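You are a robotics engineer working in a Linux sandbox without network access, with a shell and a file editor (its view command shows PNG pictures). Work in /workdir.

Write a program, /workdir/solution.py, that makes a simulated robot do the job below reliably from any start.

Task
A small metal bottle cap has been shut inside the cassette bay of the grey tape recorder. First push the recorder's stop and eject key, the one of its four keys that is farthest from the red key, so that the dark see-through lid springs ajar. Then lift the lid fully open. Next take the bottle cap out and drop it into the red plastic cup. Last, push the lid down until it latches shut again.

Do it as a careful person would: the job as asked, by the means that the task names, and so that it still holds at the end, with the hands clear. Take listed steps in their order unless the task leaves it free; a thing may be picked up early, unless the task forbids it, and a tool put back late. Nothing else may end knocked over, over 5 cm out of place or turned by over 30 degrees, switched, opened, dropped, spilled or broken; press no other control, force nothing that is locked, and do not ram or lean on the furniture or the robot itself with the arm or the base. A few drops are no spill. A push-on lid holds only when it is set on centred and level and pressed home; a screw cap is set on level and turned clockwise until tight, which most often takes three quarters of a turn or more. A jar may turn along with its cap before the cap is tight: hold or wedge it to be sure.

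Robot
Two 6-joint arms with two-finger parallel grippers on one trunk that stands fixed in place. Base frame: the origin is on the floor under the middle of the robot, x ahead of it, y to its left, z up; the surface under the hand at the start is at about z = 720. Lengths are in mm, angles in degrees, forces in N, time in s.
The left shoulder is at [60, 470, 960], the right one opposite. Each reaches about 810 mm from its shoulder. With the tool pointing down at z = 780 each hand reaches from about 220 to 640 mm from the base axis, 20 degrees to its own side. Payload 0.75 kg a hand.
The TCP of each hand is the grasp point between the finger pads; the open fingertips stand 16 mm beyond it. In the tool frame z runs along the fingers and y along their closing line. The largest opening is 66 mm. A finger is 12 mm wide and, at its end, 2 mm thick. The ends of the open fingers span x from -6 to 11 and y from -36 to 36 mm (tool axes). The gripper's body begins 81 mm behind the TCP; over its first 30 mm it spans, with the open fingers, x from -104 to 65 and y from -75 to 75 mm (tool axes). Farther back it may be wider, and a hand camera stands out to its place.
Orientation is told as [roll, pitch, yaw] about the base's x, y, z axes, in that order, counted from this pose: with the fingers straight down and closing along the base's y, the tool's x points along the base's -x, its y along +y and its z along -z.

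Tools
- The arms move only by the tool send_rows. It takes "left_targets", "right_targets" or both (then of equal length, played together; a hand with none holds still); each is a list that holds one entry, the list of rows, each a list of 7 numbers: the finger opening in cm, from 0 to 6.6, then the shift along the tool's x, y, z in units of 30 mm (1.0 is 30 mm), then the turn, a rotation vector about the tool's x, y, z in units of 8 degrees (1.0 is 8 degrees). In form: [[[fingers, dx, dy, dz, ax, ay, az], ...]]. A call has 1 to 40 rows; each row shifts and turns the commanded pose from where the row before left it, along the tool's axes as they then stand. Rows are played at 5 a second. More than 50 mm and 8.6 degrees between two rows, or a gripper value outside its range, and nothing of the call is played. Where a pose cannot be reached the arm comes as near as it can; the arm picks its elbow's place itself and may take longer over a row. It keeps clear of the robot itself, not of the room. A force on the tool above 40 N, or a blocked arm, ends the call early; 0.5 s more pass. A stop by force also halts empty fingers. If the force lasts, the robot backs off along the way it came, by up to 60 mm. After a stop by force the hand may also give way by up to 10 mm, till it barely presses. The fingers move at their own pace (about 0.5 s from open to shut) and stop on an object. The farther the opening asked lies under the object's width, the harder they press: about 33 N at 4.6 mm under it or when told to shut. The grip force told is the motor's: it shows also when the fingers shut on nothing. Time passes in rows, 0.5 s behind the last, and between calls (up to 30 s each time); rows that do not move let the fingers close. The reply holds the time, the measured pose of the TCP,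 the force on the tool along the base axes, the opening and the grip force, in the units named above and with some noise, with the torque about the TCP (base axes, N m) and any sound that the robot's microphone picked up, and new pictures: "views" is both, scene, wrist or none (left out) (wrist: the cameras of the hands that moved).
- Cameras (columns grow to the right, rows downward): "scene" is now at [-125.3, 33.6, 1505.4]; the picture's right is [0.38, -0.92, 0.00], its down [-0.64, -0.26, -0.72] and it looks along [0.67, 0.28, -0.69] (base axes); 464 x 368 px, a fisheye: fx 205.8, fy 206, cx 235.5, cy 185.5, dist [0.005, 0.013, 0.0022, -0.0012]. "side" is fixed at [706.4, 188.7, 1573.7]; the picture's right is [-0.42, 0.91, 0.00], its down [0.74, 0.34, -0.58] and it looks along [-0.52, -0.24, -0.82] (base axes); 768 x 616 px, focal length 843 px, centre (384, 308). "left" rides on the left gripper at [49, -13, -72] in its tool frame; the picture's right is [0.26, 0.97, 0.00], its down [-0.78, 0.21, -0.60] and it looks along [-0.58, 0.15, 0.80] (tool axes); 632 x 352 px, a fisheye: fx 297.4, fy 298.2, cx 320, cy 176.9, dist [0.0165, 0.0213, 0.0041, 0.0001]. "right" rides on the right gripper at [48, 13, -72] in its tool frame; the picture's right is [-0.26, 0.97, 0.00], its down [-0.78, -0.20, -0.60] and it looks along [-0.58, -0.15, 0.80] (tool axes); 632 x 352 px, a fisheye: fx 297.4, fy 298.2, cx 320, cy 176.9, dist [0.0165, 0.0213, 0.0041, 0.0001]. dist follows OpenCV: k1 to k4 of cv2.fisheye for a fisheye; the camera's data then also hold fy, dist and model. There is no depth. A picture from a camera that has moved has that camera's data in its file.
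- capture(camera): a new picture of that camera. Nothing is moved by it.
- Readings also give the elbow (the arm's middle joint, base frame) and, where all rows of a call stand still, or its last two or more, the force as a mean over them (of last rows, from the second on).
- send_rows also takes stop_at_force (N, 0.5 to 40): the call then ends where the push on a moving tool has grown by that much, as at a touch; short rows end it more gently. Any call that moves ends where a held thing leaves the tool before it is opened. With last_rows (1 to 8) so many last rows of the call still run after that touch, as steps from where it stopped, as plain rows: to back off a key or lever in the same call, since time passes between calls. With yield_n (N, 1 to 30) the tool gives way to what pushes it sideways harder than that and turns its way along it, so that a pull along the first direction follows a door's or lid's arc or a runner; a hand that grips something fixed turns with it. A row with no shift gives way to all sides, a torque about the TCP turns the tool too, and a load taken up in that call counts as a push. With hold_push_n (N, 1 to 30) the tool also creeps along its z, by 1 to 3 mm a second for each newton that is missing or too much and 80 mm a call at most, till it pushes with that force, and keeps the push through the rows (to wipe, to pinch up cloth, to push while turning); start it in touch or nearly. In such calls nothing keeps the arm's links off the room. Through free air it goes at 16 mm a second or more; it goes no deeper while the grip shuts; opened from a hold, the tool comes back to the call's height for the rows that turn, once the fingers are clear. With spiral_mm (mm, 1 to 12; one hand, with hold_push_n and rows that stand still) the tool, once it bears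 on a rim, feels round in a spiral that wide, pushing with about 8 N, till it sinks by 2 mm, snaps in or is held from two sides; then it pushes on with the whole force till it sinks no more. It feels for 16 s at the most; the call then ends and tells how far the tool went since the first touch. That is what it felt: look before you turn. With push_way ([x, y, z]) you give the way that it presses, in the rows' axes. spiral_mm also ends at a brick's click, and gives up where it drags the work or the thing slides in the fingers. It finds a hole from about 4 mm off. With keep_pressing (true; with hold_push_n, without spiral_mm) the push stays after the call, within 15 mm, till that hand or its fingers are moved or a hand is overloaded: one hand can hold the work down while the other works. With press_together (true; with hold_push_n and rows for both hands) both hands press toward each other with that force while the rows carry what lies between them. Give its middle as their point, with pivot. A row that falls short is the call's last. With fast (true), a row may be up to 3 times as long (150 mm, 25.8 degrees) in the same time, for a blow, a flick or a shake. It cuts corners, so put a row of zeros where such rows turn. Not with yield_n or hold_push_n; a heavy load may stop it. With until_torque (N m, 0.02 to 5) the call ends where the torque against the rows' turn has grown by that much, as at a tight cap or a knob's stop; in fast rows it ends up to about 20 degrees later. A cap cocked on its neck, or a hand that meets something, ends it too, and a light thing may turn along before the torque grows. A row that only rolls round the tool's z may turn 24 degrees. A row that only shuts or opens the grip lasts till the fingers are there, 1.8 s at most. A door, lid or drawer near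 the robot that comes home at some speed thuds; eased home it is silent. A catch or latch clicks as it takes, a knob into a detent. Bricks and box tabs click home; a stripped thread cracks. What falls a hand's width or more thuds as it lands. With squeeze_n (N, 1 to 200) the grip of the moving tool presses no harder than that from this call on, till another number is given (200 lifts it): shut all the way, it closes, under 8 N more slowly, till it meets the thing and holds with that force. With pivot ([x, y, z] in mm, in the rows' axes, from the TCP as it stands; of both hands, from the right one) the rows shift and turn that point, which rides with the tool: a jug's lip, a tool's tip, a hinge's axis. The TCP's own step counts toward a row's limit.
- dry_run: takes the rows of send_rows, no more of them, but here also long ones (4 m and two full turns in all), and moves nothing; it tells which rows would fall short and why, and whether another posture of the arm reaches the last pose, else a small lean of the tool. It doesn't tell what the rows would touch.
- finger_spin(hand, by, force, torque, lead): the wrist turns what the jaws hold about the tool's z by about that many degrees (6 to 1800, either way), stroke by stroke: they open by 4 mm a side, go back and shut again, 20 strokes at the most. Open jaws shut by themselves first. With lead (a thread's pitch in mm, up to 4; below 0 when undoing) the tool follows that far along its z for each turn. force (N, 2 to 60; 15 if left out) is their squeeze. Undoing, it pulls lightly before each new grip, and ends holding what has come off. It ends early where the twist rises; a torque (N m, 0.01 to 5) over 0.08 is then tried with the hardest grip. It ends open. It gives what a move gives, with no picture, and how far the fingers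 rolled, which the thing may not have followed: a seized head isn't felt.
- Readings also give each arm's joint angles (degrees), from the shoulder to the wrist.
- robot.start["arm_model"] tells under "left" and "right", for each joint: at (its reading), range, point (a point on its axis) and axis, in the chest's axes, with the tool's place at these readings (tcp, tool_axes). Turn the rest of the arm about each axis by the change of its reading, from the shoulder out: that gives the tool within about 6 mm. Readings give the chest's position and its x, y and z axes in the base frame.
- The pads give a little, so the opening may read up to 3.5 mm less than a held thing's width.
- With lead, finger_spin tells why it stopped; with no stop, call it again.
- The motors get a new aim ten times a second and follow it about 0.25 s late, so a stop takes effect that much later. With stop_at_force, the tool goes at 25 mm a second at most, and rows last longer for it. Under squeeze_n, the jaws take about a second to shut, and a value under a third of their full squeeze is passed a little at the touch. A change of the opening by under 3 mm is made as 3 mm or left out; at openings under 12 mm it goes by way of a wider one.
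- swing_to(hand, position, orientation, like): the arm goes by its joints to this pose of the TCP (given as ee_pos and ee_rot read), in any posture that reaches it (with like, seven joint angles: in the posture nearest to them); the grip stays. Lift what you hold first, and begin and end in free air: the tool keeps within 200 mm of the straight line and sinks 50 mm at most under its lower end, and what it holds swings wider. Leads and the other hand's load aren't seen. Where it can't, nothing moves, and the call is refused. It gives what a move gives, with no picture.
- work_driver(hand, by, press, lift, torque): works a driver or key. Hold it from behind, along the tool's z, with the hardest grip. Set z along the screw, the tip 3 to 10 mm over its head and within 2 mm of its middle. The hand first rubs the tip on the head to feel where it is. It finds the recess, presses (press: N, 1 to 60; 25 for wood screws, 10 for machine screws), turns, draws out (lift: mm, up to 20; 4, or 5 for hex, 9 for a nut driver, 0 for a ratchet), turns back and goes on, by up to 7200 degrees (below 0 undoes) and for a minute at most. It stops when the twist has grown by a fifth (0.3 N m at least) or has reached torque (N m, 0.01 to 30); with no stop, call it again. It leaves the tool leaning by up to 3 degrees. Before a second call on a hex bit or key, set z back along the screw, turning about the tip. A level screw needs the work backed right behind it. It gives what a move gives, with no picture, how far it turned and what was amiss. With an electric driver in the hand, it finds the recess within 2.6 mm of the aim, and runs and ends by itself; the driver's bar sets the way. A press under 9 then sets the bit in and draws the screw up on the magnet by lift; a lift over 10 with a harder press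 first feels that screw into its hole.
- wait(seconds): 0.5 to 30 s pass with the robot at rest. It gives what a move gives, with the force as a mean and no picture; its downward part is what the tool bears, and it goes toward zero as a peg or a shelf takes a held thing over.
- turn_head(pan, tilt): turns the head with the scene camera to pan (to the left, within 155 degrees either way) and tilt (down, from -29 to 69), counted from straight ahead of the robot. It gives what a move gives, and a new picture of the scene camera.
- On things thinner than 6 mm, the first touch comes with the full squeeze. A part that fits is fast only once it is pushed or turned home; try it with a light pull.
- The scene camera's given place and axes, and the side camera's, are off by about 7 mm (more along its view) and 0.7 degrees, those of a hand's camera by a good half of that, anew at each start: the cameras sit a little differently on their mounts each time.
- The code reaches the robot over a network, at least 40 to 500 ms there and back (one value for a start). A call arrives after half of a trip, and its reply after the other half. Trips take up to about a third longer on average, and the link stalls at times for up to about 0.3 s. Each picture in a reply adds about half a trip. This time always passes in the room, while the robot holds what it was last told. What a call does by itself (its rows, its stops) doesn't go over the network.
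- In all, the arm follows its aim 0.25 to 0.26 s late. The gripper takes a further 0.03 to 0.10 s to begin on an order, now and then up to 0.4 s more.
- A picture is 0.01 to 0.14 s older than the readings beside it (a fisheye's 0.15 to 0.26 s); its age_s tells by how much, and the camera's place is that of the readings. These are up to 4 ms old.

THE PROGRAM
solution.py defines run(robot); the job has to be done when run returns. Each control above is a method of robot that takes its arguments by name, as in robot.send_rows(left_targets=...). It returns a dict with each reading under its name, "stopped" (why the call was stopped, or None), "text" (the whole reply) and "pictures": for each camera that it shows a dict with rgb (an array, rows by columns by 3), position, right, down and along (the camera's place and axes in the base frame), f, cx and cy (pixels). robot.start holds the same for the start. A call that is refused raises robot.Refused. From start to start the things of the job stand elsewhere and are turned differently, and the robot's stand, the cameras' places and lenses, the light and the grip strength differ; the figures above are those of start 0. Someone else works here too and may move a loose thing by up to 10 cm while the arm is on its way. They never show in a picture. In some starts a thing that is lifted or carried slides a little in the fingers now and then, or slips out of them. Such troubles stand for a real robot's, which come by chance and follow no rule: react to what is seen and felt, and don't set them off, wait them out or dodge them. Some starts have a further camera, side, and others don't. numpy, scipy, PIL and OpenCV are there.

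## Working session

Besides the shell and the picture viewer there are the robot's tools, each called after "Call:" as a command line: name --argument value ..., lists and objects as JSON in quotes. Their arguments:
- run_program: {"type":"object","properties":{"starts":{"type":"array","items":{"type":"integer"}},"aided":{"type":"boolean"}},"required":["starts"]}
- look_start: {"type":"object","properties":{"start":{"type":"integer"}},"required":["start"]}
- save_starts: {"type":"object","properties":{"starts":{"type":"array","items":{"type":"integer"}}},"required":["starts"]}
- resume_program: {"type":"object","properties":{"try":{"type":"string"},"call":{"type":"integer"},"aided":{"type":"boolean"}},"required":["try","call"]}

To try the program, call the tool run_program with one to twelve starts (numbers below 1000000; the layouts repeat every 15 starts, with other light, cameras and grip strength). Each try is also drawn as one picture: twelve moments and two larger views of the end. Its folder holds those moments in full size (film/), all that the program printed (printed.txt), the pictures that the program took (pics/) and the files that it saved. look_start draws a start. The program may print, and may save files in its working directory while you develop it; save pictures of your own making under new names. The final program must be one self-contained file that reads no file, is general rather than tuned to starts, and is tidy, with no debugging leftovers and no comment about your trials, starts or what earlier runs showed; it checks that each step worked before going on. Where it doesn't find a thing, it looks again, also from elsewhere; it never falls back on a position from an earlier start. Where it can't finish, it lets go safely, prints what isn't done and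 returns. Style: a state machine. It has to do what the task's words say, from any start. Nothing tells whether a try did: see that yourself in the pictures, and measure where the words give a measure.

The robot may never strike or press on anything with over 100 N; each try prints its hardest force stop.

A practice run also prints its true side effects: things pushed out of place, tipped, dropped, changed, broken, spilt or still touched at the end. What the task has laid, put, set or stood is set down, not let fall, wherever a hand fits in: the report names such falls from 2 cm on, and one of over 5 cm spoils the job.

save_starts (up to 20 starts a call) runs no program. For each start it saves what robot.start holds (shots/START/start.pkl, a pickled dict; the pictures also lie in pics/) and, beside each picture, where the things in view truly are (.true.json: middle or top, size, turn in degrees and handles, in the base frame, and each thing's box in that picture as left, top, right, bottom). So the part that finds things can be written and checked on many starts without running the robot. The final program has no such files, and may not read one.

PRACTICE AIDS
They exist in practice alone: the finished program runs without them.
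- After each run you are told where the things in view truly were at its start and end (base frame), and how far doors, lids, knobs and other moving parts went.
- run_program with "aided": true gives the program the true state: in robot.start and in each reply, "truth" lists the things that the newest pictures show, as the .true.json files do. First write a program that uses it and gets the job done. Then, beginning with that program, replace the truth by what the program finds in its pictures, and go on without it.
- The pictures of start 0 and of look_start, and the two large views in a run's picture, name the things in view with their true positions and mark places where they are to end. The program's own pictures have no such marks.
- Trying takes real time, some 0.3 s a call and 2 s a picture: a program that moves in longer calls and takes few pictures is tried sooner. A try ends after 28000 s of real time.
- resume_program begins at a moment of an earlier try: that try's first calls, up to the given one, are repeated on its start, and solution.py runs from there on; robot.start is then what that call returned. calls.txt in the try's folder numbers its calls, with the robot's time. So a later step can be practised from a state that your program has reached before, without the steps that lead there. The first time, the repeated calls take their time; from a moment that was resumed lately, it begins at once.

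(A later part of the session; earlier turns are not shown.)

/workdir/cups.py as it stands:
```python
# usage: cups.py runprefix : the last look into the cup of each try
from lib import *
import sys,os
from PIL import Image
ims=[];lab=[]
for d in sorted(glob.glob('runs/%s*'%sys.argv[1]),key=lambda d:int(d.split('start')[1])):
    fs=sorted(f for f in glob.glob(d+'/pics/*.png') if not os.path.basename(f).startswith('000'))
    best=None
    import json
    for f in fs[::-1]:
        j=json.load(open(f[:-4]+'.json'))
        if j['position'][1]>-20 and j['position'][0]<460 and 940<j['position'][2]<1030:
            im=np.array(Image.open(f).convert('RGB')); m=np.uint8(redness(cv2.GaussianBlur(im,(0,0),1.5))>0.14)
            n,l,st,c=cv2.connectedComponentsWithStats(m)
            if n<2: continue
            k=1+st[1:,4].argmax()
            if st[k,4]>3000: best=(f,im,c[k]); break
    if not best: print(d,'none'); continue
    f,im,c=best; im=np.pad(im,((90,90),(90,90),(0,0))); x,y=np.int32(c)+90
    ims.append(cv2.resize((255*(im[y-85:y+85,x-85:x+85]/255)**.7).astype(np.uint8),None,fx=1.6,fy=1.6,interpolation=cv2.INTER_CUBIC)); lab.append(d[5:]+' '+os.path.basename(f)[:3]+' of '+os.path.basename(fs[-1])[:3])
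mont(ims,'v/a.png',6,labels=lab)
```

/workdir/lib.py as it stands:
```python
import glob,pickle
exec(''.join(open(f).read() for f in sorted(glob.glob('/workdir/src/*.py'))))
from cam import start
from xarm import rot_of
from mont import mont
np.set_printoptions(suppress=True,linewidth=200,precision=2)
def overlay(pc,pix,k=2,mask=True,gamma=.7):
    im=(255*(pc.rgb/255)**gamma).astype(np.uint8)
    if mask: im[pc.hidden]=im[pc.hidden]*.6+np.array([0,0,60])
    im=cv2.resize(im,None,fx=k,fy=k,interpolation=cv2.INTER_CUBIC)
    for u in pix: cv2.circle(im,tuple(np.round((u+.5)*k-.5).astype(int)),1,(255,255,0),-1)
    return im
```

View /workdir/v/b.png

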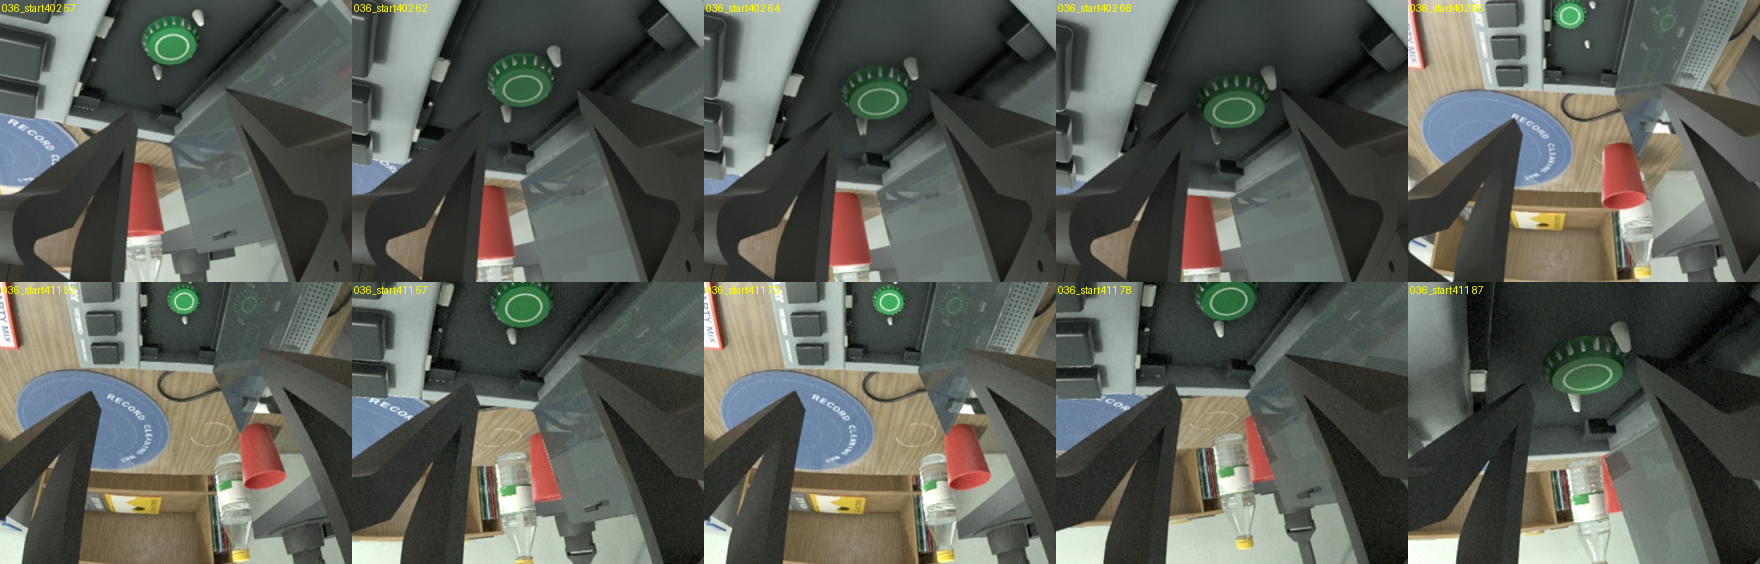

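Call:
run_program --starts '[503,504,505,506,507,508,509,510,511,512,513,514]'

```text
start 503: the program ran to its end; ended at 182 s after 73 calls; force stops 0; side effects: none; picture: runs/037_start503/film.png
truly, at the start (base frame, mm): tape stop and eject button middle [532.0, -79.0, 777.0], slid to -0.0 (shut 0.0, open 4.0); cassette lid middle [466.0, -130.0, 775.0], turned to -0.0 degrees (shut 0.0, open 100.0); plastic cup middle [331.0, 91.0, 770.0], turned -102.0 degrees; lid middle [320.0, 220.0, 930.0], turned 90.0 degrees; recorder plug middle [310.0, -10.0, 754.0], turned 90.0 degrees; water bottle middle [320.0, 220.0, 826.0], turned 90.0 degrees; recorder cord middle [426.0, 2.0, 733.0]; headphones middle [466.0, -385.0, 758.0], turned -90.0 degrees; tape record button middle [532.0, -181.0, 777.0], slid to -0.0 (shut 0.0, open 4.0); tape play button middle [532.0, -147.0, 777.0], slid to -0.0 (shut 0.0, open 4.0); tape recorder middle [440.0, -130.0, 746.0], turned 90.0 degrees; tape rewind button middle [532.0, -113.0, 777.0], slid to -0.0 (shut 0.0, open 4.0); flight case plug middle [310.0, -500.0, 754.0], turned 90.0 degrees; record cleaning mat middle [600.0, 135.0, 721.0], turned 90.0 degrees; cassette middle [665.0, -250.0, 725.0], turned 107.0 degrees; sponge middle [680.0, -400.0, 736.0]
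truly, at the end (base frame, mm): tape stop and eject button middle [532.0, -79.0, 777.0], slid to -0.0 (shut 0.0, open 4.0); cassette lid middle [466.0, -130.0, 775.0], turned to -0.0 degrees (shut 0.0, open 100.0); plastic cup middle [331.0, 91.0, 770.0], turned -102.0 degrees; lid middle [320.0, 220.0, 930.0], turned 90.0 degrees; tape rewind button middle [532.0, -113.0, 777.0], slid to -0.0 (shut 0.0, open 4.0); tape play button middle [532.0, -147.0, 777.0], slid to -0.0 (shut 0.0, open 4.0); tape record button middle [532.0, -181.0, 777.0], slid to -0.0 (shut 0.0, open 4.0); tape recorder middle [440.0, -130.0, 746.0], turned 90.0 degrees; recorder plug middle [310.0, -10.0, 754.0], turned 90.0 degrees; recorder cord middle [426.0, 2.0, 733.0]; water bottle middle [320.0, 220.0, 826.0], turned 90.0 degrees; headphones middle [466.0, -385.0, 758.0], turned -90.0 degrees; cassette middle [690.0, -110.0, 725.0], turned 81.0 degrees; cassette middle [665.0, -250.0, 725.0], turned 107.0 degrees; record cleaning mat middle [600.0, 135.0, 721.0], turned 90.0 degrees; sponge middle [680.0, -400.0, 736.0]
truly, parts that move: tape stop and eject button slides from 0 (shut) to 4 (open) mm: -0 at the start, -0 to 4 on the way, -0 at the end; cassette lid turns from 0 (shut) to 100 (open) degrees: -0 at the start, -0 to 100 on the way, -0 at the end; tape record button slides from 0 (shut) to 4 (open) mm: -0 at the start, -0 to -0 on the way, -0 at the end; tape play button slides from 0 (shut) to 4 (open) mm: -0 at the start, -0 to -0 on the way, -0 at the end; tape rewind button slides from 0 (shut) to 4 (open) mm: -0 at the start, -0 to -0 on the way, -0 at the end
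Done: the cap is in the cup and the lid is latched.

start 504: the program ran to its end; ended at 249 s after 102 calls; force stops 0; side effects: none; picture: runs/037_start504/film.png
truly, at the start (base frame, mm): tape stop and eject button middle [532.0, -79.0, 777.0], slid to -0.0 (shut 0.0, open 4.0); cassette lid middle [466.0, -130.0, 775.0], turned to -0.0 degrees (shut 0.0, open 100.0); plastic cup middle [358.0, 113.0, 770.0], turned -39.0 degrees; lid middle [320.0, 220.0, 930.0], turned 90.0 degrees; water bottle middle [320.0, 220.0, 826.0], turned 90.0 degrees; tape recorder middle [440.0, -130.0, 746.0], turned 90.0 degrees; tape record button middle [532.0, -181.0, 777.0], slid to -0.0 (shut 0.0, open 4.0); recorder plug middle [310.0, -10.0, 754.0], turned 90.0 degrees; tape play button middle [532.0, -147.0, 777.0], slid to -0.0 (shut 0.0, open 4.0); tape rewind button middle [532.0, -113.0, 777.0], slid to -0.0 (shut 0.0, open 4.0); headphones middle [466.0, -385.0, 758.0], turned -90.0 degrees; recorder cord middle [426.0, 2.0, 733.0]; flight case plug middle [310.0, -500.0, 754.0], turned 90.0 degrees; record cleaning mat middle [600.0, 135.0, 721.0], turned 90.0 degrees; cassette middle [665.0, -250.0, 725.0], turned 107.0 degrees
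truly, at the end (base frame, mm): tape stop and eject button middle [532.0, -79.0, 777.0], slid to -0.0 (shut 0.0, open 4.0); cassette lid middle [467.0, -129.0, 775.0], turned to -0.0 degrees (shut 0.0, open 100.0); plastic cup middle [358.0, 112.0, 770.0], turned -39.0 degrees; lid middle [320.0, 220.0, 930.0], turned 90.0 degrees; tape play button middle [532.0, -147.0, 777.0], slid to -0.0 (shut 0.0, open 4.0); tape rewind button middle [532.0, -113.0, 777.0], slid to -0.0 (shut 0.0, open 4.0); tape record button middle [532.0, -181.0, 777.0], slid to -0.0 (shut 0.0, open 4.0); tape recorder middle [440.0, -129.0, 746.0], turned 90.0 degrees; recorder plug middle [310.0, -10.0, 754.0], turned 90.0 degrees; recorder cord middle [426.0, 3.0, 733.0]; water bottle middle [320.0, 220.0, 826.0], turned 90.0 degrees; headphones middle [466.0, -385.0, 758.0], turned -90.0 degrees; cassette middle [690.0, -110.0, 725.0], turned 81.0 degrees; cassette middle [665.0, -250.0, 725.0], turned 107.0 degrees; record cleaning mat middle [600.0, 135.0, 721.0], turned 90.0 degrees; sponge middle [680.0, -400.0, 736.0]
truly, parts that move: tape stop and eject button slides from 0 (shut) to 4 (open) mm: -0 at the start, -0 to 4 on the way, -0 at the end; cassette lid turns from 0 (shut) to 100 (open) degrees: -0 at the start, -0 to 100 on the way, -0 at the end; tape record button slides from 0 (shut) to 4 (open) mm: -0 at the start, -0 to -0 on the way, -0 at the end; tape play button slides from 0 (shut) to 4 (open) mm: -0 at the start, -0 to -0 on the way, -0 at the end; tape rewind button slides from 0 (shut) to 4 (open) mm: -0 at the start, -0 to -0 on the way, -0 at the end
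drop_cap: the cap has left the fingers
Done: the cap is in the cup and the lid is latched.

start 505: the program ran to its end; ended at 205 s after 91 calls; force stops 0; side effects: none; picture: runs/037_start505/film.png
truly, at the start (base frame, mm): tape stop and eject button middle [532.0, -79.0, 777.0], slid to -0.0 (shut 0.0, open 4.0); cassette lid middle [466.0, -130.0, 775.0], turned to -0.0 degrees (shut 0.0, open 100.0); plastic cup middle [370.0, 97.0, 770.0], turned 92.0 degrees; lid middle [320.0, 220.0, 930.0], turned 90.0 degrees; water bottle middle [320.0, 220.0, 826.0], turned 90.0 degrees; recorder plug middle [310.0, -10.0, 754.0], turned 90.0 degrees; recorder cord middle [426.0, 2.0, 733.0]; tape recorder middle [440.0, -130.0, 746.0], turned 90.0 degrees; tape rewind button middle [532.0, -113.0, 777.0], slid to -0.0 (shut 0.0, open 4.0); tape play button middle [532.0, -147.0, 777.0], slid to -0.0 (shut 0.0, open 4.0); tape record button middle [532.0, -181.0, 777.0], slid to -0.0 (shut 0.0, open 4.0); record cleaning mat middle [600.0, 135.0, 721.0], turned 90.0 degrees; headphones middle [466.0, -385.0, 758.0], turned -90.0 degrees
truly, at the end (base frame, mm): tape stop and eject button middle [531.0, -79.0, 777.0], slid to -0.0 (shut 0.0, open 4.0); cassette lid middle [466.0, -130.0, 775.0], turned to -0.0 degrees (shut 0.0, open 100.0); plastic cup middle [370.0, 97.0, 770.0], turned 92.0 degrees; lid middle [320.0, 220.0, 930.0], turned 90.0 degrees; tape play button middle [531.0, -147.0, 777.0], slid to -0.0 (shut 0.0, open 4.0); tape rewind button middle [531.0, -113.0, 777.0], slid to -0.0 (shut 0.0, open 4.0); tape record button middle [531.0, -181.0, 777.0], slid to -0.0 (shut 0.0, open 4.0); tape recorder middle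 [439.0, -130.0, 746.0], turned 90.0 degrees; recorder plug middle [310.0, -10.0, 754.0], turned 90.0 degrees; recorder cord middle [425.0, 2.0, 733.0]; water bottle middle [320.0, 220.0, 826.0], turned 90.0 degrees; headphones middle [466.0, -385.0, 758.0], turned -90.0 degrees; cassette middle [690.0, -110.0, 725.0], turned 81.0 degrees; cassette middle [665.0, -250.0, 725.0], turned 107.0 degrees; record cleaning mat middle [600.0, 135.0, 721.0], turned 90.0 degrees; sponge middle [680.0, -400.0, 736.0]
truly, parts that move: tape stop and eject button slides from 0 (shut) to 4 (open) mm: -0 at the start, -0 to 3.9 on the way, -0 at the end; cassette lid turns from 0 (shut) to 100 (open) degrees: -0 at the start, -0 to 100 on the way, -0 at the end; tape rewind button slides from 0 (shut) to 4 (open) mm: -0 at the start, -0 to -0 on the way, -0 at the end; tape play button slides from 0 (shut) to 4 (open) mm: -0 at the start, -0 to -0 on the way, -0 at the end; tape record button slides from 0 (shut) to 4 (open) mm: -0 at the start, -0 to -0 on the way, -0 at the end
open_lid: a move was stopped
Done: the cap is in the cup and the lid is latched.

start 506: the program ran to its end; ended at 184 s after 72 calls; force stops 0; side effects: none; picture: runs/037_start506/film.png
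truly, at the start (base frame, mm): tape stop and eject button middle [532.0, -129.0, 777.0], slid to -0.0 (shut 0.0, open 4.0); cassette lid middle [466.0, -180.0, 775.0], turned to -0.0 degrees (shut 0.0, open 100.0); plastic cup middle [397.0, 71.0, 770.0], turned -7.0 degrees; lid middle [320.0, 170.0, 930.0], turned 90.0 degrees; water bottle middle [320.0, 170.0, 826.0], turned 90.0 degrees; recorder plug middle [310.0, -60.0, 754.0], turned 90.0 degrees; recorder cord middle [426.0, -48.0, 733.0]; tape record button middle [532.0, -231.0, 777.0], slid to -0.0 (shut 0.0, open 4.0); tape play button middle [532.0, -197.0, 777.0], slid to -0.0 (shut 0.0, open 4.0); tape recorder middle [440.0, -180.0, 746.0], turned 90.0 degrees; tape rewind button middle [532.0, -163.0, 777.0], slid to -0.0 (shut 0.0, open 4.0); headphones middle [466.0, -435.0, 758.0], turned -90.0 degrees; record cleaning mat middle [600.0, 85.0, 721.0], turned 90.0 degrees; flight case plug middle [310.0, -550.0, 754.0], turned 90.0 degrees; cassette middle [665.0, -300.0, 725.0], turned 107.0 degrees
truly, at the end (base frame, mm): tape stop and eject button middle [532.0, -129.0, 777.0], slid to -0.0 (shut 0.0, open 4.0); cassette lid middle [466.0, -180.0, 775.0], turned to -0.0 degrees (shut 0.0, open 100.0); plastic cup middle [397.0, 71.0, 770.0], turned -7.0 degrees; tape rewind button middle [532.0, -163.0, 777.0], slid to -0.0 (shut 0.0, open 4.0); tape play button middle [532.0, -197.0, 777.0], slid to -0.0 (shut 0.0, open 4.0); tape record button middle [532.0, -231.0, 777.0], slid to -0.0 (shut 0.0, open 4.0); tape recorder middle [440.0, -180.0, 746.0], turned 90.0 degrees; lid middle [320.0, 170.0, 930.0], turned 90.0 degrees; recorder plug middle [310.0, -60.0, 754.0], turned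 90.0 degrees; recorder cord middle [426.0, -48.0, 733.0]; headphones middle [466.0, -435.0, 758.0], turned -90.0 degrees; water bottle middle [320.0, 170.0, 826.0], turned 90.0 degrees; cassette middle [690.0, -160.0, 725.0], turned 81.0 degrees; cassette middle [665.0, -300.0, 725.0], turned 107.0 degrees; record cleaning mat middle [600.0, 85.0, 721.0], turned 90.0 degrees; sponge middle [680.0, -450.0, 736.0]
truly, parts that move: tape stop and eject button slides from 0 (shut) to 4 (open) mm: -0 at the start, -0 to 4 on the way, -0 at the end; cassette lid turns from 0 (shut) to 100 (open) degrees: -0 at the start, -0 to 100 on the way, -0 at the end; tape record button slides from 0 (shut) to 4 (open) mm: -0 at the start, -0 to -0 on the way, -0 at the end; tape play button slides from 0 (shut) to 4 (open) mm: -0 at the start, -0 to -0 on the way, -0 at the end; tape rewind button slides from 0 (shut) to 4 (open) mm: -0 at the start, -0 to -0 on the way, -0 at the end
Done: the cap is in the cup and the lid is latched.

start 507: the program ran to its end; ended at 181 s after 77 calls; force stops 0; side effects: none; picture: runs/037_start507/film.png
truly, at the start (base frame, mm): tape stop and eject button middle [582.0, -129.0, 777.0], slid to -0.0 (shut 0.0, open 4.0); cassette lid middle [516.0, -180.0, 775.0], turned to -0.0 degrees (shut 0.0, open 100.0); plastic cup middle [421.0, 73.0, 770.0], turned -133.0 degrees; lid middle [370.0, 170.0, 930.0], turned 90.0 degrees; water bottle middle [370.0, 170.0, 826.0], turned 90.0 degrees; recorder plug middle [360.0, -60.0, 754.0], turned 90.0 degrees; tape recorder middle [490.0, -180.0, 746.0], turned 90.0 degrees; tape record button middle [582.0, -231.0, 777.0], slid to -0.0 (shut 0.0, open 4.0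); tape play button middle [582.0, -197.0, 777.0], slid to -0.0 (shut 0.0, open 4.0); tape rewind button middle [582.0, -163.0, 777.0], slid to -0.0 (shut 0.0, open 4.0); recorder cord middle [476.0, -47.0, 733.0]; headphones middle [516.0, -435.0, 758.0], turned -90.0 degrees; flight case plug middle [360.0, -550.0, 754.0], turned 90.0 degrees; record cleaning mat middle [650.0, 85.0, 721.0], turned 90.0 degrees
truly, at the end (base frame, mm): tape stop and eject button middle [582.0, -129.0, 777.0], slid to -0.0 (shut 0.0, open 4.0); cassette lid middle [517.0, -180.0, 775.0], turned to -0.0 degrees (shut 0.0, open 100.0); plastic cup middle [421.0, 73.0, 770.0], turned -133.0 degrees; tape rewind button middle [582.0, -163.0, 777.0], slid to -0.0 (shut 0.0, open 4.0); tape play button middle [582.0, -197.0, 777.0], slid to -0.0 (shut 0.0, open 4.0); tape record button middle [582.0, -231.0, 777.0], slid to -0.0 (shut 0.0, open 4.0); tape recorder middle [490.0, -180.0, 746.0], turned 90.0 degrees; lid middle [370.0, 170.0, 930.0], turned 90.0 degrees; recorder plug middle [360.0, -60.0, 754.0], turned 90.0 degrees; recorder cord middle [476.0, -47.0, 733.0]; headphones middle [516.0, -435.0, 758.0], turned -90.0 degrees; water bottle middle [370.0, 170.0, 826.0], turned 90.0 degrees; cassette middle [740.0, -160.0, 725.0], turned 81.0 degrees; cassette middle [715.0, -300.0, 725.0], turned 107.0 degrees; record cleaning mat middle [650.0, 85.0, 721.0], turned 90.0 degrees; sponge middle [730.0, -450.0, 736.0]
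truly, parts that move: tape stop and eject button slides from 0 (shut) to 4 (open) mm: -0 at the start, -0 to 3.2 on the way, -0 at the end; cassette lid turns from 0 (shut) to 100 (open) degrees: -0 at the start, -0 to 100 on the way, -0 at the end; tape record button slides from 0 (shut) to 4 (open) mm: -0 at the start, -0 to -0 on the way, -0 at the end; tape play button slides from 0 (shut) to 4 (open) mm: -0 at the start, -0 to -0 on the way, -0 at the end; tape rewind button slides from 0 (shut) to 4 (open) mm: -0 at the start, -0 to -0 on the way, -0 at the end
Done: the cap is in the cup and the lid is latched.

start 508: the program ran to its end; ended at 176 s after 72 calls; force stops 0; side effects: none; picture: runs/037_start508/film.png
truly, at the start (base frame, mm): tape stop and eject button middle [532.0, -29.0, 777.0], slid to -0.0 (shut 0.0, open 4.0); cassette lid middle [466.0, -80.0, 775.0], turned to -0.0 degrees (shut 0.0, open 100.0); plastic cup middle [392.0, 119.0, 770.0], turned 86.0 degrees; lid middle [320.0, 270.0, 930.0], turned 90.0 degrees; water bottle middle [320.0, 270.0, 826.0], turned 90.0 degrees; recorder plug middle [310.0, 40.0, 754.0], turned 90.0 degrees; headphones middle [466.0, -335.0, 758.0], turned -90.0 degrees; tape record button middle [532.0, -131.0, 777.0], slid to -0.0 (shut 0.0, open 4.0); tape play button middle [532.0, -97.0, 777.0], slid to -0.0 (shut 0.0, open 4.0); tape recorder middle [440.0, -80.0, 746.0], turned 90.0 degrees; tape rewind button middle [532.0, -63.0, 777.0], slid to -0.0 (shut 0.0, open 4.0); recorder cord middle [426.0, 52.0, 733.0]; flight case plug middle [310.0, -450.0, 754.0], turned 90.0 degrees; cassette middle [665.0, -200.0, 725.0], turned 107.0 degrees; flight case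 cord middle [428.0, -517.0, 735.0]; record cleaning mat middle [600.0, 185.0, 721.0], turned 90.0 degrees
truly, at the end (base frame, mm): tape stop and eject button middle [532.0, -29.0, 777.0], slid to -0.0 (shut 0.0, open 4.0); cassette lid middle [466.0, -80.0, 775.0], turned to 0.2 degrees (shut 0.0, open 100.0); plastic cup middle [392.0, 119.0, 770.0], turned 86.0 degrees; lid middle [320.0, 270.0, 930.0], turned 90.0 degrees; tape rewind button middle [532.0, -63.0, 777.0], slid to -0.0 (shut 0.0, open 4.0); tape play button middle [532.0, -97.0, 777.0], slid to -0.0 (shut 0.0, open 4.0); tape record button middle [532.0, -131.0, 777.0], slid to -0.0 (shut 0.0, open 4.0); tape recorder middle [440.0, -80.0, 746.0], turned 90.0 degrees; recorder plug middle [310.0, 40.0, 754.0], turned 90.0 degrees; recorder cord middle [426.0, 52.0, 733.0]; water bottle middle [320.0, 270.0, 826.0], turned 90.0 degrees; headphones middle [466.0, -335.0, 758.0], turned -90.0 degrees; cassette middle [690.0, -60.0, 725.0], turned 81.0 degrees; cassette middle [665.0, -200.0, 725.0], turned 107.0 degrees; record cleaning mat middle [600.0, 185.0, 721.0], turned 90.0 degrees; sponge middle [680.0, -350.0, 736.0]
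truly, parts that move: tape stop and eject button slides from 0 (shut) to 4 (open) mm: -0 at the start, -0 to 3.1 on the way, -0 at the end; cassette lid turns from 0 (shut) to 100 (open) degrees: -0 at the start, -0 to 100 on the way, 0.2 at the end; tape record button slides from 0 (shut) to 4 (open) mm: -0 at the start, -0 to -0 on the way, -0 at the end; tape play button slides from 0 (shut) to 4 (open) mm: -0 at the start, -0 to -0 on the way, -0 at the end; tape rewind button slides from 0 (shut) to 4 (open) mm: -0 at the start, -0 to -0 on the way, -0 at the end
Done: the cap is in the cup and the lid is latched.

start 509: the program ran to its end; ended at 172 s after 72 calls; force stops 0; side effects: none; picture: runs/037_start509/film.png
truly, at the start (base frame, mm): tape stop and eject button middle [582.0, -129.0, 777.0], slid to -0.0 (shut 0.0, open 4.0); cassette lid middle [516.0, -180.0, 775.0], turned to -0.0 degrees (shut 0.0, open 100.0); plastic cup middle [352.0, 54.0, 770.0], turned -110.0 degrees; lid middle [370.0, 170.0, 930.0], turned 90.0 degrees; water bottle middle [370.0, 170.0, 826.0], turned 90.0 degrees; recorder plug middle [360.0, -60.0, 754.0], turned 90.0 degrees; recorder cord middle [476.0, -48.0, 733.0]; tape recorder middle [490.0, -180.0, 746.0], turned 90.0 degrees; headphones middle [516.0, -435.0, 758.0], turned -90.0 degrees; tape record button middle [582.0, -231.0, 777.0], slid to -0.0 (shut 0.0, open 4.0); tape play button middle [582.0, -197.0, 777.0], slid to -0.0 (shut 0.0, open 4.0); tape rewind button middle [582.0, -163.0, 777.0], slid to -0.0 (shut 0.0, open 4.0); flight case plug middle [360.0, -550.0, 754.0], turned 90.0 degrees; record cleaning mat middle [650.0, 85.0, 721.0], turned 90.0 degrees
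truly, at the end (base frame, mm): tape stop and eject button middle [580.0, -129.0, 777.0], slid to -0.0 (shut 0.0, open 4.0); cassette lid middle [514.0, -180.0, 775.0], turned to -0.0 degrees (shut 0.0, open 100.0); plastic cup middle [352.0, 54.0, 770.0], turned -110.0 degrees; tape play button middle [580.0, -197.0, 777.0], slid to -0.0 (shut 0.0, open 4.0); tape rewind button middle [580.0, -163.0, 777.0], slid to -0.0 (shut 0.0, open 4.0); tape record button middle [581.0, -231.0, 777.0], slid to -0.0 (shut 0.0, open 4.0); tape recorder middle [488.0, -181.0, 746.0], turned 90.0 degrees; lid middle [370.0, 170.0, 930.0], turned 90.0 degrees; recorder plug middle [360.0, -60.0, 754.0], turned 90.0 degrees; recorder cord middle [475.0, -48.0, 733.0]; headphones middle [516.0, -435.0, 758.0], turned -90.0 degrees; water bottle middle [370.0, 170.0, 826.0], turned 90.0 degrees; cassette middle [740.0, -160.0, 725.0], turned 81.0 degrees; cassette middle [715.0, -300.0, 725.0], turned 107.0 degrees; record cleaning mat middle [650.0, 85.0, 721.0], turned 90.0 degrees; sponge middle [730.0, -450.0, 736.0]
truly, parts that move: tape stop and eject button slides from 0 (shut) to 4 (open) mm: -0 at the start, -0 to 3.4 on the way, -0 at the end; cassette lid turns from 0 (shut) to 100 (open) degrees: -0 at the start, -0 to 100 on the way, -0 at the end; tape record button slides from 0 (shut) to 4 (open) mm: -0 at the start, -0 to -0 on the way, -0 at the end; tape play button slides from 0 (shut) to 4 (open) mm: -0 at the start, -0 to -0 on the way, -0 at the end; tape rewind button slides from 0 (shut) to 4 (open) mm: -0 at the start, -0 to -0 on the way, -0 at the end
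Done: the cap is in the cup and the lid is latched.

start 510: the program ran to its end; ended at 185 s after 79 calls; force stops 0; side effects: none; picture: runs/037_start510/film.png
truly, at the start (base frame, mm): tape stop and eject button middle [532.0, -79.0, 777.0], slid to -0.0 (shut 0.0, open 4.0); cassette lid middle [466.0, -130.0, 775.0], turned to -0.0 degrees (shut 0.0, open 100.0); plastic cup middle [311.0, 112.0, 770.0], turned 136.0 degrees; lid middle [320.0, 220.0, 930.0], turned 90.0 degrees; water bottle middle [320.0, 220.0, 826.0], turned 90.0 degrees; tape recorder middle [440.0, -130.0, 746.0], turned 90.0 degrees; tape record button middle [532.0, -181.0, 777.0], slid to -0.0 (shut 0.0, open 4.0); tape play button middle [532.0, -147.0, 777.0], slid to -0.0 (shut 0.0, open 4.0); tape rewind button middle [532.0, -113.0, 777.0], slid to -0.0 (shut 0.0, open 4.0); recorder plug middle [310.0, -10.0, 754.0], turned 90.0 degrees; headphones middle [466.0, -385.0, 758.0], turned -90.0 degrees; recorder cord middle [426.0, 2.0, 733.0]; flight case plug middle [310.0, -500.0, 754.0], turned 90.0 degrees; cassette middle [665.0, -250.0, 725.0], turned 107.0 degrees
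truly, at the end (base frame, mm): tape stop and eject button middle [532.0, -79.0, 777.0], slid to -0.0 (shut 0.0, open 4.0); cassette lid middle [466.0, -130.0, 775.0], turned to -0.0 degrees (shut 0.0, open 100.0); plastic cup middle [311.0, 112.0, 770.0], turned 136.0 degrees; lid middle [320.0, 220.0, 930.0], turned 90.0 degrees; tape rewind button middle [532.0, -113.0, 777.0], slid to -0.0 (shut 0.0, open 4.0); tape play button middle [532.0, -147.0, 777.0], slid to -0.0 (shut 0.0, open 4.0); tape record button middle [532.0, -181.0, 777.0], slid to -0.0 (shut 0.0, open 4.0); tape recorder middle [440.0, -130.0, 746.0], turned 90.0 degrees; recorder plug middle [310.0, -10.0, 754.0], turned 90.0 degrees; recorder cord middle [425.0, 2.0, 733.0]; water bottle middle [320.0, 220.0, 826.0], turned 90.0 degrees; headphones middle [466.0, -385.0, 758.0], turned -90.0 degrees; cassette middle [690.0, -110.0, 725.0], turned 81.0 degrees; cassette middle [665.0, -250.0, 725.0], turned 107.0 degrees; record cleaning mat middle [600.0, 135.0, 721.0], turned 90.0 degrees; sponge middle [680.0, -400.0, 736.0]
truly, parts that move: tape stop and eject button slides from 0 (shut) to 4 (open) mm: -0 at the start, -0 to 3.8 on the way, -0 at the end; cassette lid turns from 0 (shut) to 100 (open) degrees: -0 at the start, -0 to 100 on the way, -0 at the end; tape record button slides from 0 (shut) to 4 (open) mm: -0 at the start, -0 to -0 on the way, -0 at the end; tape play button slides from 0 (shut) to 4 (open) mm: -0 at the start, -0 to -0 on the way, -0 at the end; tape rewind button slides from 0 (shut) to 4 (open) mm: -0 at the start, -0 to -0 on the way, -0 at the end
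Done: the cap is in the cup and the lid is latched.

start 511: the program ran to its end; ended at 178 s after 77 calls; force stops 0; side effects: none; picture: runs/037_start511/film.png
truly, at the start (base frame, mm): tape stop and eject button middle [582.0, -129.0, 777.0], slid to -0.0 (shut 0.0, open 4.0); cassette lid middle [516.0, -180.0, 775.0], turned to -0.0 degrees (shut 0.0, open 100.0); plastic cup middle [321.0, 56.0, 770.0], turned -172.0 degrees; lid middle [370.0, 170.0, 930.0], turned 90.0 degrees; water bottle middle [370.0, 170.0, 826.0], turned 90.0 degrees; recorder plug middle [360.0, -60.0, 754.0], turned 90.0 degrees; headphones middle [516.0, -435.0, 758.0], turned -90.0 degrees; recorder cord middle [476.0, -47.0, 733.0]; tape record button middle [582.0, -231.0, 777.0], slid to -0.0 (shut 0.0, open 4.0); flight case plug middle [360.0, -550.0, 754.0], turned 90.0 degrees; tape play button middle [582.0, -197.0, 777.0], slid to -0.0 (shut 0.0, open 4.0); tape recorder middle [490.0, -180.0, 746.0], turned 90.0 degrees; tape rewind button middle [582.0, -163.0, 777.0], slid to -0.0 (shut 0.0, open 4.0); flight case cord middle [479.0, -617.0, 735.0]; sponge middle [730.0, -450.0, 736.0]; record cleaning mat middle [650.0, 85.0, 721.0], turned 90.0 degrees
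truly, at the end (base frame, mm): tape stop and eject button middle [581.0, -129.0, 777.0], slid to -0.0 (shut 0.0, open 4.0); cassette lid middle [516.0, -180.0, 775.0], turned to -0.0 degrees (shut 0.0, open 100.0); plastic cup middle [321.0, 56.0, 770.0], turned -172.0 degrees; tape rewind button middle [581.0, -163.0, 777.0], slid to -0.0 (shut 0.0, open 4.0); tape play button middle [581.0, -197.0, 777.0], slid to -0.0 (shut 0.0, open 4.0); tape record button middle [581.0, -231.0, 777.0], slid to -0.0 (shut 0.0, open 4.0); tape recorder middle [489.0, -180.0, 746.0], turned 90.0 degrees; lid middle [370.0, 170.0, 930.0], turned 90.0 degrees; recorder plug middle [360.0, -60.0, 754.0], turned 90.0 degrees; recorder cord middle [475.0, -47.0, 733.0]; headphones middle [516.0, -435.0, 758.0], turned -90.0 degrees; water bottle middle [370.0, 170.0, 826.0], turned 90.0 degrees; cassette middle [740.0, -160.0, 725.0], turned 81.0 degrees; cassette middle [715.0, -300.0, 725.0], turned 107.0 degrees; record cleaning mat middle [650.0, 85.0, 721.0], turned 90.0 degrees; sponge middle [730.0, -450.0, 736.0]
truly, parts that move: tape stop and eject button slides from 0 (shut) to 4 (open) mm: -0 at the start, -0 to 4 on the way, -0 at the end; cassette lid turns from 0 (shut) to 100 (open) degrees: -0 at the start, -0 to 100 on the way, -0 at the end; tape record button slides from 0 (shut) to 4 (open) mm: -0 at the start, -0 to -0 on the way, -0 at the end; tape play button slides from 0 (shut) to 4 (open) mm: -0 at the start, -0 to -0 on the way, -0 at the end; tape rewind button slides from 0 (shut) to 4 (open) mm: -0 at the start, -0 to -0 on the way, -0 at the end
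Done: the cap is in the cup and the lid is latched.

start 512: the program ran to its end; ended at 234 s after 103 calls; force stops 0; side effects: none; picture: runs/037_start512/film.png
truly, at the start (base frame, mm): tape stop and eject button middle [532.0, -79.0, 777.0], slid to -0.0 (shut 0.0, open 4.0); cassette lid middle [466.0, -130.0, 775.0], turned to -0.0 degrees (shut 0.0, open 100.0); plastic cup middle [363.0, 100.0, 770.0], turned 1.0 degrees; lid middle [320.0, 220.0, 930.0], turned 90.0 degrees; water bottle middle [320.0, 220.0, 826.0], turned 90.0 degrees; recorder plug middle [310.0, -10.0, 754.0], turned 90.0 degrees; recorder cord middle [426.0, 2.0, 733.0]; tape record button middle [532.0, -181.0, 777.0], slid to -0.0 (shut 0.0, open 4.0); tape recorder middle [440.0, -130.0, 746.0], turned 90.0 degrees; tape play button middle [532.0, -147.0, 777.0], slid to -0.0 (shut 0.0, open 4.0); headphones middle [466.0, -385.0, 758.0], turned -90.0 degrees; tape rewind button middle [532.0, -113.0, 777.0], slid to -0.0 (shut 0.0, open 4.0); record cleaning mat middle [600.0, 135.0, 721.0], turned 90.0 degrees; flight case plug middle [310.0, -500.0, 754.0], turned 90.0 degrees
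truly, at the end (base frame, mm): tape stop and eject button middle [532.0, -79.0, 777.0], slid to -0.0 (shut 0.0, open 4.0); cassette lid middle [466.0, -130.0, 775.0], turned to -0.0 degrees (shut 0.0, open 100.0); plastic cup middle [363.0, 100.0, 770.0], turned 1.0 degrees; lid middle [320.0, 220.0, 930.0], turned 90.0 degrees; tape rewind button middle [532.0, -113.0, 777.0], slid to -0.0 (shut 0.0, open 4.0); tape play button middle [532.0, -147.0, 777.0], slid to -0.0 (shut 0.0, open 4.0); tape record button middle [532.0, -181.0, 777.0], slid to -0.0 (shut 0.0, open 4.0); tape recorder middle [440.0, -130.0, 746.0], turned 90.0 degrees; recorder plug middle [310.0, -10.0, 754.0], turned 90.0 degrees; recorder cord middle [426.0, 2.0, 733.0]; water bottle middle [320.0, 220.0, 826.0], turned 90.0 degrees; headphones middle [466.0, -385.0, 758.0], turned -90.0 degrees; cassette middle [690.0, -110.0, 725.0], turned 81.0 degrees; cassette middle [665.0, -250.0, 725.0], turned 107.0 degrees; record cleaning mat middle [600.0, 135.0, 721.0], turned 90.0 degrees; sponge middle [680.0, -400.0, 736.0]
truly, parts that move: tape stop and eject button slides from 0 (shut) to 4 (open) mm: -0 at the start, -0 to 3.1 on the way, -0 at the end; cassette lid turns from 0 (shut) to 100 (open) degrees: -0 at the start, -0 to 100 on the way, -0 at the end; tape record button slides from 0 (shut) to 4 (open) mm: -0 at the start, -0 to -0 on the way, -0 at the end; tape play button slides from 0 (shut) to 4 (open) mm: -0 at the start, -0 to -0 on the way, -0 at the end; tape rewind button slides from 0 (shut) to 4 (open) mm: -0 at the start, -0 to -0 on the way, -0 at the end
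take_cap: the cap has left the fingers
Done: the cap is in the cup and the lid is latched.

start 513: the program ran to its end; ended at 245 s after 101 calls; force stops 0; side effects: none; picture: runs/037_start513/film.png
truly, at the start (base frame, mm): tape stop and eject button middle [582.0, -79.0, 777.0], slid to -0.0 (shut 0.0, open 4.0); cassette lid middle [516.0, -130.0, 775.0], turned to -0.0 degrees (shut 0.0, open 100.0); plastic cup middle [435.0, 133.0, 770.0], turned -88.0 degrees; lid middle [370.0, 220.0, 930.0], turned 90.0 degrees; water bottle middle [370.0, 220.0, 826.0], turned 90.0 degrees; recorder plug middle [360.0, -10.0, 754.0], turned 90.0 degrees; tape recorder middle [490.0, -130.0, 746.0], turned 90.0 degrees; recorder cord middle [476.0, 2.0, 733.0]; tape record button middle [582.0, -181.0, 777.0], slid to -0.0 (shut 0.0, open 4.0); tape play button middle [582.0, -147.0, 777.0], slid to -0.0 (shut 0.0, open 4.0); tape rewind button middle [582.0, -113.0, 777.0], slid to -0.0 (shut 0.0, open 4.0); headphones middle [516.0, -385.0, 758.0], turned -90.0 degrees
truly, at the end (base frame, mm): tape stop and eject button middle [582.0, -79.0, 777.0], slid to -0.0 (shut 0.0, open 4.0); cassette lid middle [516.0, -130.0, 775.0], turned to -0.0 degrees (shut 0.0, open 100.0); plastic cup middle [435.0, 133.0, 770.0], turned -88.0 degrees; lid middle [370.0, 220.0, 930.0], turned 90.0 degrees; tape rewind button middle [582.0, -113.0, 777.0], slid to -0.0 (shut 0.0, open 4.0); tape play button middle [582.0, -147.0, 777.0], slid to -0.0 (shut 0.0, open 4.0); tape record button middle [582.0, -181.0, 777.0], slid to -0.0 (shut 0.0, open 4.0); tape recorder middle [490.0, -130.0, 746.0], turned 90.0 degrees; recorder plug middle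 [360.0, -10.0, 754.0], turned 90.0 degrees; recorder cord middle [475.0, 2.0, 733.0]; water bottle middle [370.0, 220.0, 826.0], turned 90.0 degrees; headphones middle [516.0, -385.0, 758.0], turned -90.0 degrees; cassette middle [740.0, -110.0, 725.0], turned 81.0 degrees; cassette middle [715.0, -250.0, 725.0], turned 107.0 degrees; record cleaning mat middle [650.0, 135.0, 721.0], turned 90.0 degrees; sponge middle [730.0, -400.0, 736.0]
truly, parts that move: tape stop and eject button slides from 0 (shut) to 4 (open) mm: -0 at the start, -0 to 3.4 on the way, -0 at the end; cassette lid turns from 0 (shut) to 100 (open) degrees: -0 at the start, -0 to 100 on the way, -0 at the end; tape record button slides from 0 (shut) to 4 (open) mm: -0 at the start, -0 to -0 on the way, -0 at the end; tape play button slides from 0 (shut) to 4 (open) mm: -0 at the start, -0 to -0 on the way, -0 at the end; tape rewind button slides from 0 (shut) to 4 (open) mm: -0 at the start, -0 to -0 on the way, -0 at the end
drop_cap: the cap has left the fingers
Done: the cap is in the cup and the lid is latched.

start 514: the program ran to its end; ended at 175 s after 72 calls; force stops 0; side effects: none; picture: runs/037_start514/film.png
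truly, at the start (base frame, mm): tape stop and eject button middle [532.0, -79.0, 777.0], slid to -0.0 (shut 0.0, open 4.0); cassette lid middle [466.0, -130.0, 775.0], turned to -0.0 degrees (shut 0.0, open 100.0); plastic cup middle [377.0, 128.0, 770.0], turned 108.0 degrees; lid middle [320.0, 220.0, 930.0], turned 90.0 degrees; water bottle middle [320.0, 220.0, 826.0], turned 90.0 degrees; recorder plug middle [310.0, -10.0, 754.0], turned 90.0 degrees; headphones middle [466.0, -385.0, 758.0], turned -90.0 degrees; recorder cord middle [426.0, 2.0, 733.0]; tape record button middle [532.0, -181.0, 777.0], slid to -0.0 (shut 0.0, open 4.0); tape play button middle [532.0, -147.0, 777.0], slid to -0.0 (shut 0.0, open 4.0); tape recorder middle [440.0, -130.0, 746.0], turned 90.0 degrees; tape rewind button middle [532.0, -113.0, 777.0], slid to -0.0 (shut 0.0, open 4.0); flight case plug middle [310.0, -500.0, 754.0], turned 90.0 degrees; record cleaning mat middle [600.0, 135.0, 721.0], turned 90.0 degrees; flight case cord middle [428.0, -567.0, 735.0]; cassette middle [665.0, -250.0, 725.0], turned 107.0 degrees
truly, at the end (base frame, mm): tape stop and eject button middle [532.0, -79.0, 777.0], slid to -0.0 (shut 0.0, open 4.0); cassette lid middle [466.0, -130.0, 775.0], turned to -0.0 degrees (shut 0.0, open 100.0); plastic cup middle [377.0, 128.0, 770.0], turned 108.0 degrees; lid middle [320.0, 220.0, 930.0], turned 90.0 degrees; tape rewind button middle [532.0, -113.0, 777.0], slid to -0.0 (shut 0.0, open 4.0); tape play button middle [532.0, -147.0, 777.0], slid to -0.0 (shut 0.0, open 4.0); tape record button middle [532.0, -181.0, 777.0], slid to -0.0 (shut 0.0, open 4.0); tape recorder middle [440.0, -130.0, 746.0], turned 90.0 degrees; recorder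 plug middle [310.0, -10.0, 754.0], turned 90.0 degrees; recorder cord middle [425.0, 2.0, 733.0]; water bottle middle [320.0, 220.0, 826.0], turned 90.0 degrees; headphones middle [466.0, -385.0, 758.0], turned -90.0 degrees; cassette middle [690.0, -110.0, 725.0], turned 81.0 degrees; cassette middle [665.0, -250.0, 725.0], turned 107.0 degrees; record cleaning mat middle [600.0, 135.0, 721.0], turned 90.0 degrees; sponge middle [680.0, -400.0, 736.0]
truly, parts that move: tape stop and eject button slides from 0 (shut) to 4 (open) mm: -0 at the start, -0 to 4 on the way, -0 at the end; cassette lid turns from 0 (shut) to 100 (open) degrees: -0 at the start, -0 to 100 on the way, -0 at the end; tape record button slides from 0 (shut) to 4 (open) mm: -0 at the start, -0 to -0 on the way, -0 at the end; tape play button slides from 0 (shut) to 4 (open) mm: -0 at the start, -0 to -0 on the way, -0 at the end; tape rewind button slides from 0 (shut) to 4 (open) mm: -0 at the start, -0 to -0 on the way, -0 at the end
Done: the cap is in the cup and the lid is latched.
```

```bash
cd /workdir && python3 cups.py 037_ ; sed -n 28,46p runs/037_start505/calls.txt | tr '\n' ';'; cat > solution.py <<'EOF'
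def run(robot):
    s = robot.start
    print(s.get("stopped"), s.get("right_gripper_width"), s.get("right_finger_force"), s.get("right_contact_force"), s.get("right_ee_pos"), [k for k in s if "reach" in k])
EOF
```

```text
28 57.8 s capture;29 60.8 s send_rows;30 60.9 s capture;31 63.2 s send_rows;32 66.6 s send_rows;33 73.1 s send_rows;34 74.7 s send_rows;35 76.0 s send_rows;36 78.2 s send_rows;37 79.0 s swing_to;38 82.4 s send_rows;39 82.5 s capture;40 88.5 s send_rows;41 88.5 s capture;42 95.3 s send_rows;43 97.3 s send_rows;44 97.3 s capture;45 100.9 s send_rows;46 101.0 s capture;
```

View /workdir/v/a.png

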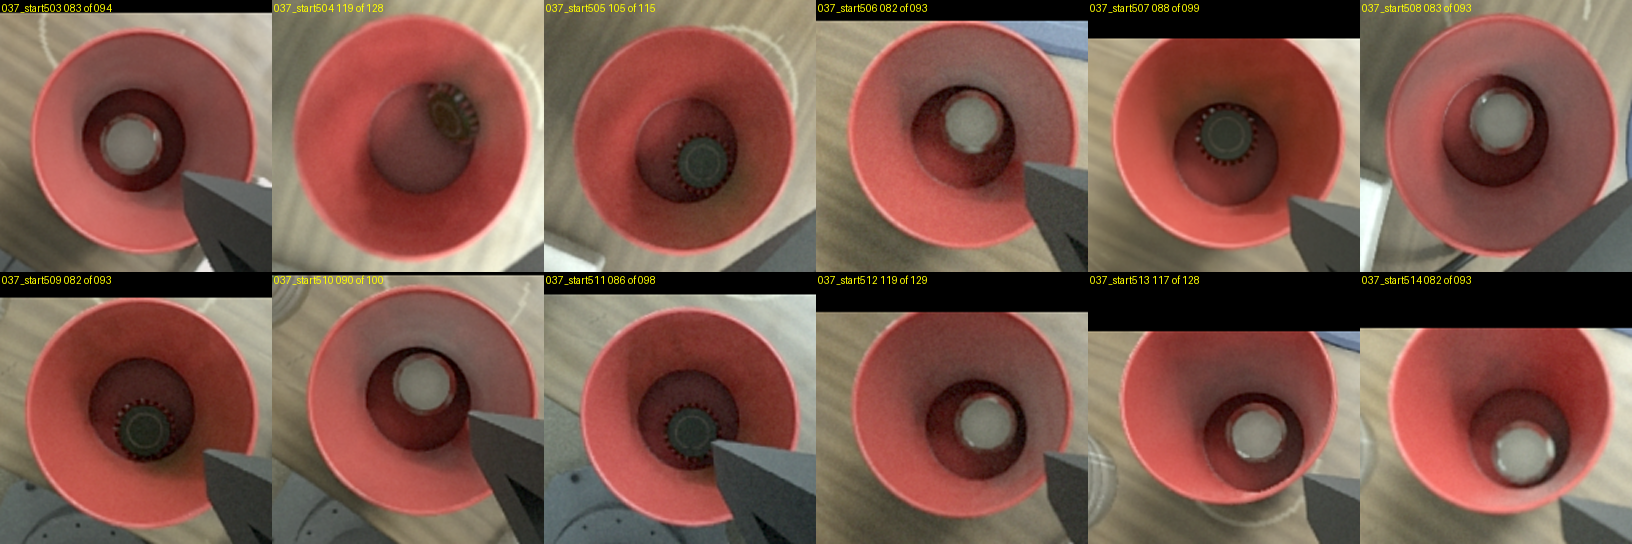

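Call:
resume_program --try "037_start505" --call 33

```text
start 505: the program ran to its end; ended at 73 s after 0 calls; force stops 0; side effects: none; picture: runs/038_start505/film.png
truly, at the start (base frame, mm): tape stop and eject button middle [532.0, -79.0, 777.0], slid to -0.0 (shut 0.0, open 4.0); cassette lid middle [466.0, -130.0, 775.0], turned to -0.0 degrees (shut 0.0, open 100.0); plastic cup middle [370.0, 97.0, 770.0], turned 92.0 degrees; lid middle [320.0, 220.0, 930.0], turned 90.0 degrees; water bottle middle [320.0, 220.0, 826.0], turned 90.0 degrees; recorder plug middle [310.0, -10.0, 754.0], turned 90.0 degrees; recorder cord middle [426.0, 2.0, 733.0]; tape recorder middle [440.0, -130.0, 746.0], turned 90.0 degrees; tape rewind button middle [532.0, -113.0, 777.0], slid to -0.0 (shut 0.0, open 4.0); tape play button middle [532.0, -147.0, 777.0], slid to -0.0 (shut 0.0, open 4.0); tape record button middle [532.0, -181.0, 777.0], slid to -0.0 (shut 0.0, open 4.0); record cleaning mat middle [600.0, 135.0, 721.0], turned 90.0 degrees; headphones middle [466.0, -385.0, 758.0], turned -90.0 degrees
truly, at the end (base frame, mm): tape stop and eject button middle [531.0, -79.0, 777.0], slid to -0.0 (shut 0.0, open 4.0); cassette lid middle [411.0, -130.0, 820.0], turned to 100.0 degrees (shut 0.0, open 100.0); bottle cap middle [458.0, -130.0, 757.0], turned 90.0 degrees; plastic cup middle [370.0, 97.0, 770.0], turned 92.0 degrees; tape recorder middle [440.0, -130.0, 746.0], turned 90.0 degrees; tape play button middle [532.0, -147.0, 777.0], slid to -0.0 (shut 0.0, open 4.0); recorder plug middle [310.0, -10.0, 754.0], turned 90.0 degrees; tape rewind button middle [532.0, -113.0, 777.0], slid to -0.0 (shut 0.0, open 4.0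); tape record button middle [532.0, -181.0, 777.0], slid to -0.0 (shut 0.0, open 4.0); recorder cord middle [425.0, 2.0, 733.0]; lid middle [320.0, 220.0, 930.0], turned 90.0 degrees; headphones middle [466.0, -385.0, 758.0], turned -90.0 degrees; water bottle middle [320.0, 220.0, 826.0], turned 90.0 degrees; cassette middle [665.0, -250.0, 725.0], turned 107.0 degrees; cassette middle [690.0, -110.0, 725.0], turned 81.0 degrees; flight case plug middle [310.0, -500.0, 754.0], turned 90.0 degrees
truly, parts that move: tape stop and eject button slides from 0 (shut) to 4 (open) mm: -0 at the start, -0 to 3.9 on the way, -0 at the end; cassette lid turns from 0 (shut) to 100 (open) degrees: -0 at the start, -0 to 100 on the way, 100 at the end; tape rewind button slides from 0 (shut) to 4 (open) mm: -0 at the start, -0 to -0 on the way, -0 at the end; tape play button slides from 0 (shut) to 4 (open) mm: -0 at the start, -0 to -0 on the way, -0 at the end; tape record button slides from 0 (shut) to 4 (open) mm: -0 at the start, -0 to -0 on the way, -0 at the end
stopped in row 25 (right hand): the held thing left the tool; the commanded pose is now the measured one 22.9 0.0 [-1.7, -1.8, -0.9] [386.9, -136.9, 859.9] []
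```

```bash
cd /workdir && cp final_v3.py solution.py && md5sum solution.py runs/036_start401/solution.py runs/037_start514/solution.py && python3 -m py_compile solution.py && grep -c "truth\|open(\|pickle\|imwrite\|experiment" solution.py; wc -l solution.py
```

```text
b8f67bf7d928ec58f97a8ebb108dfa03  solution.py
b8f67bf7d928ec58f97a8ebb108dfa03  runs/036_start401/solution.py
b8f67bf7d928ec58f97a8ebb108dfa03  runs/037_start514/solution.py
0
1580 solution.py
```

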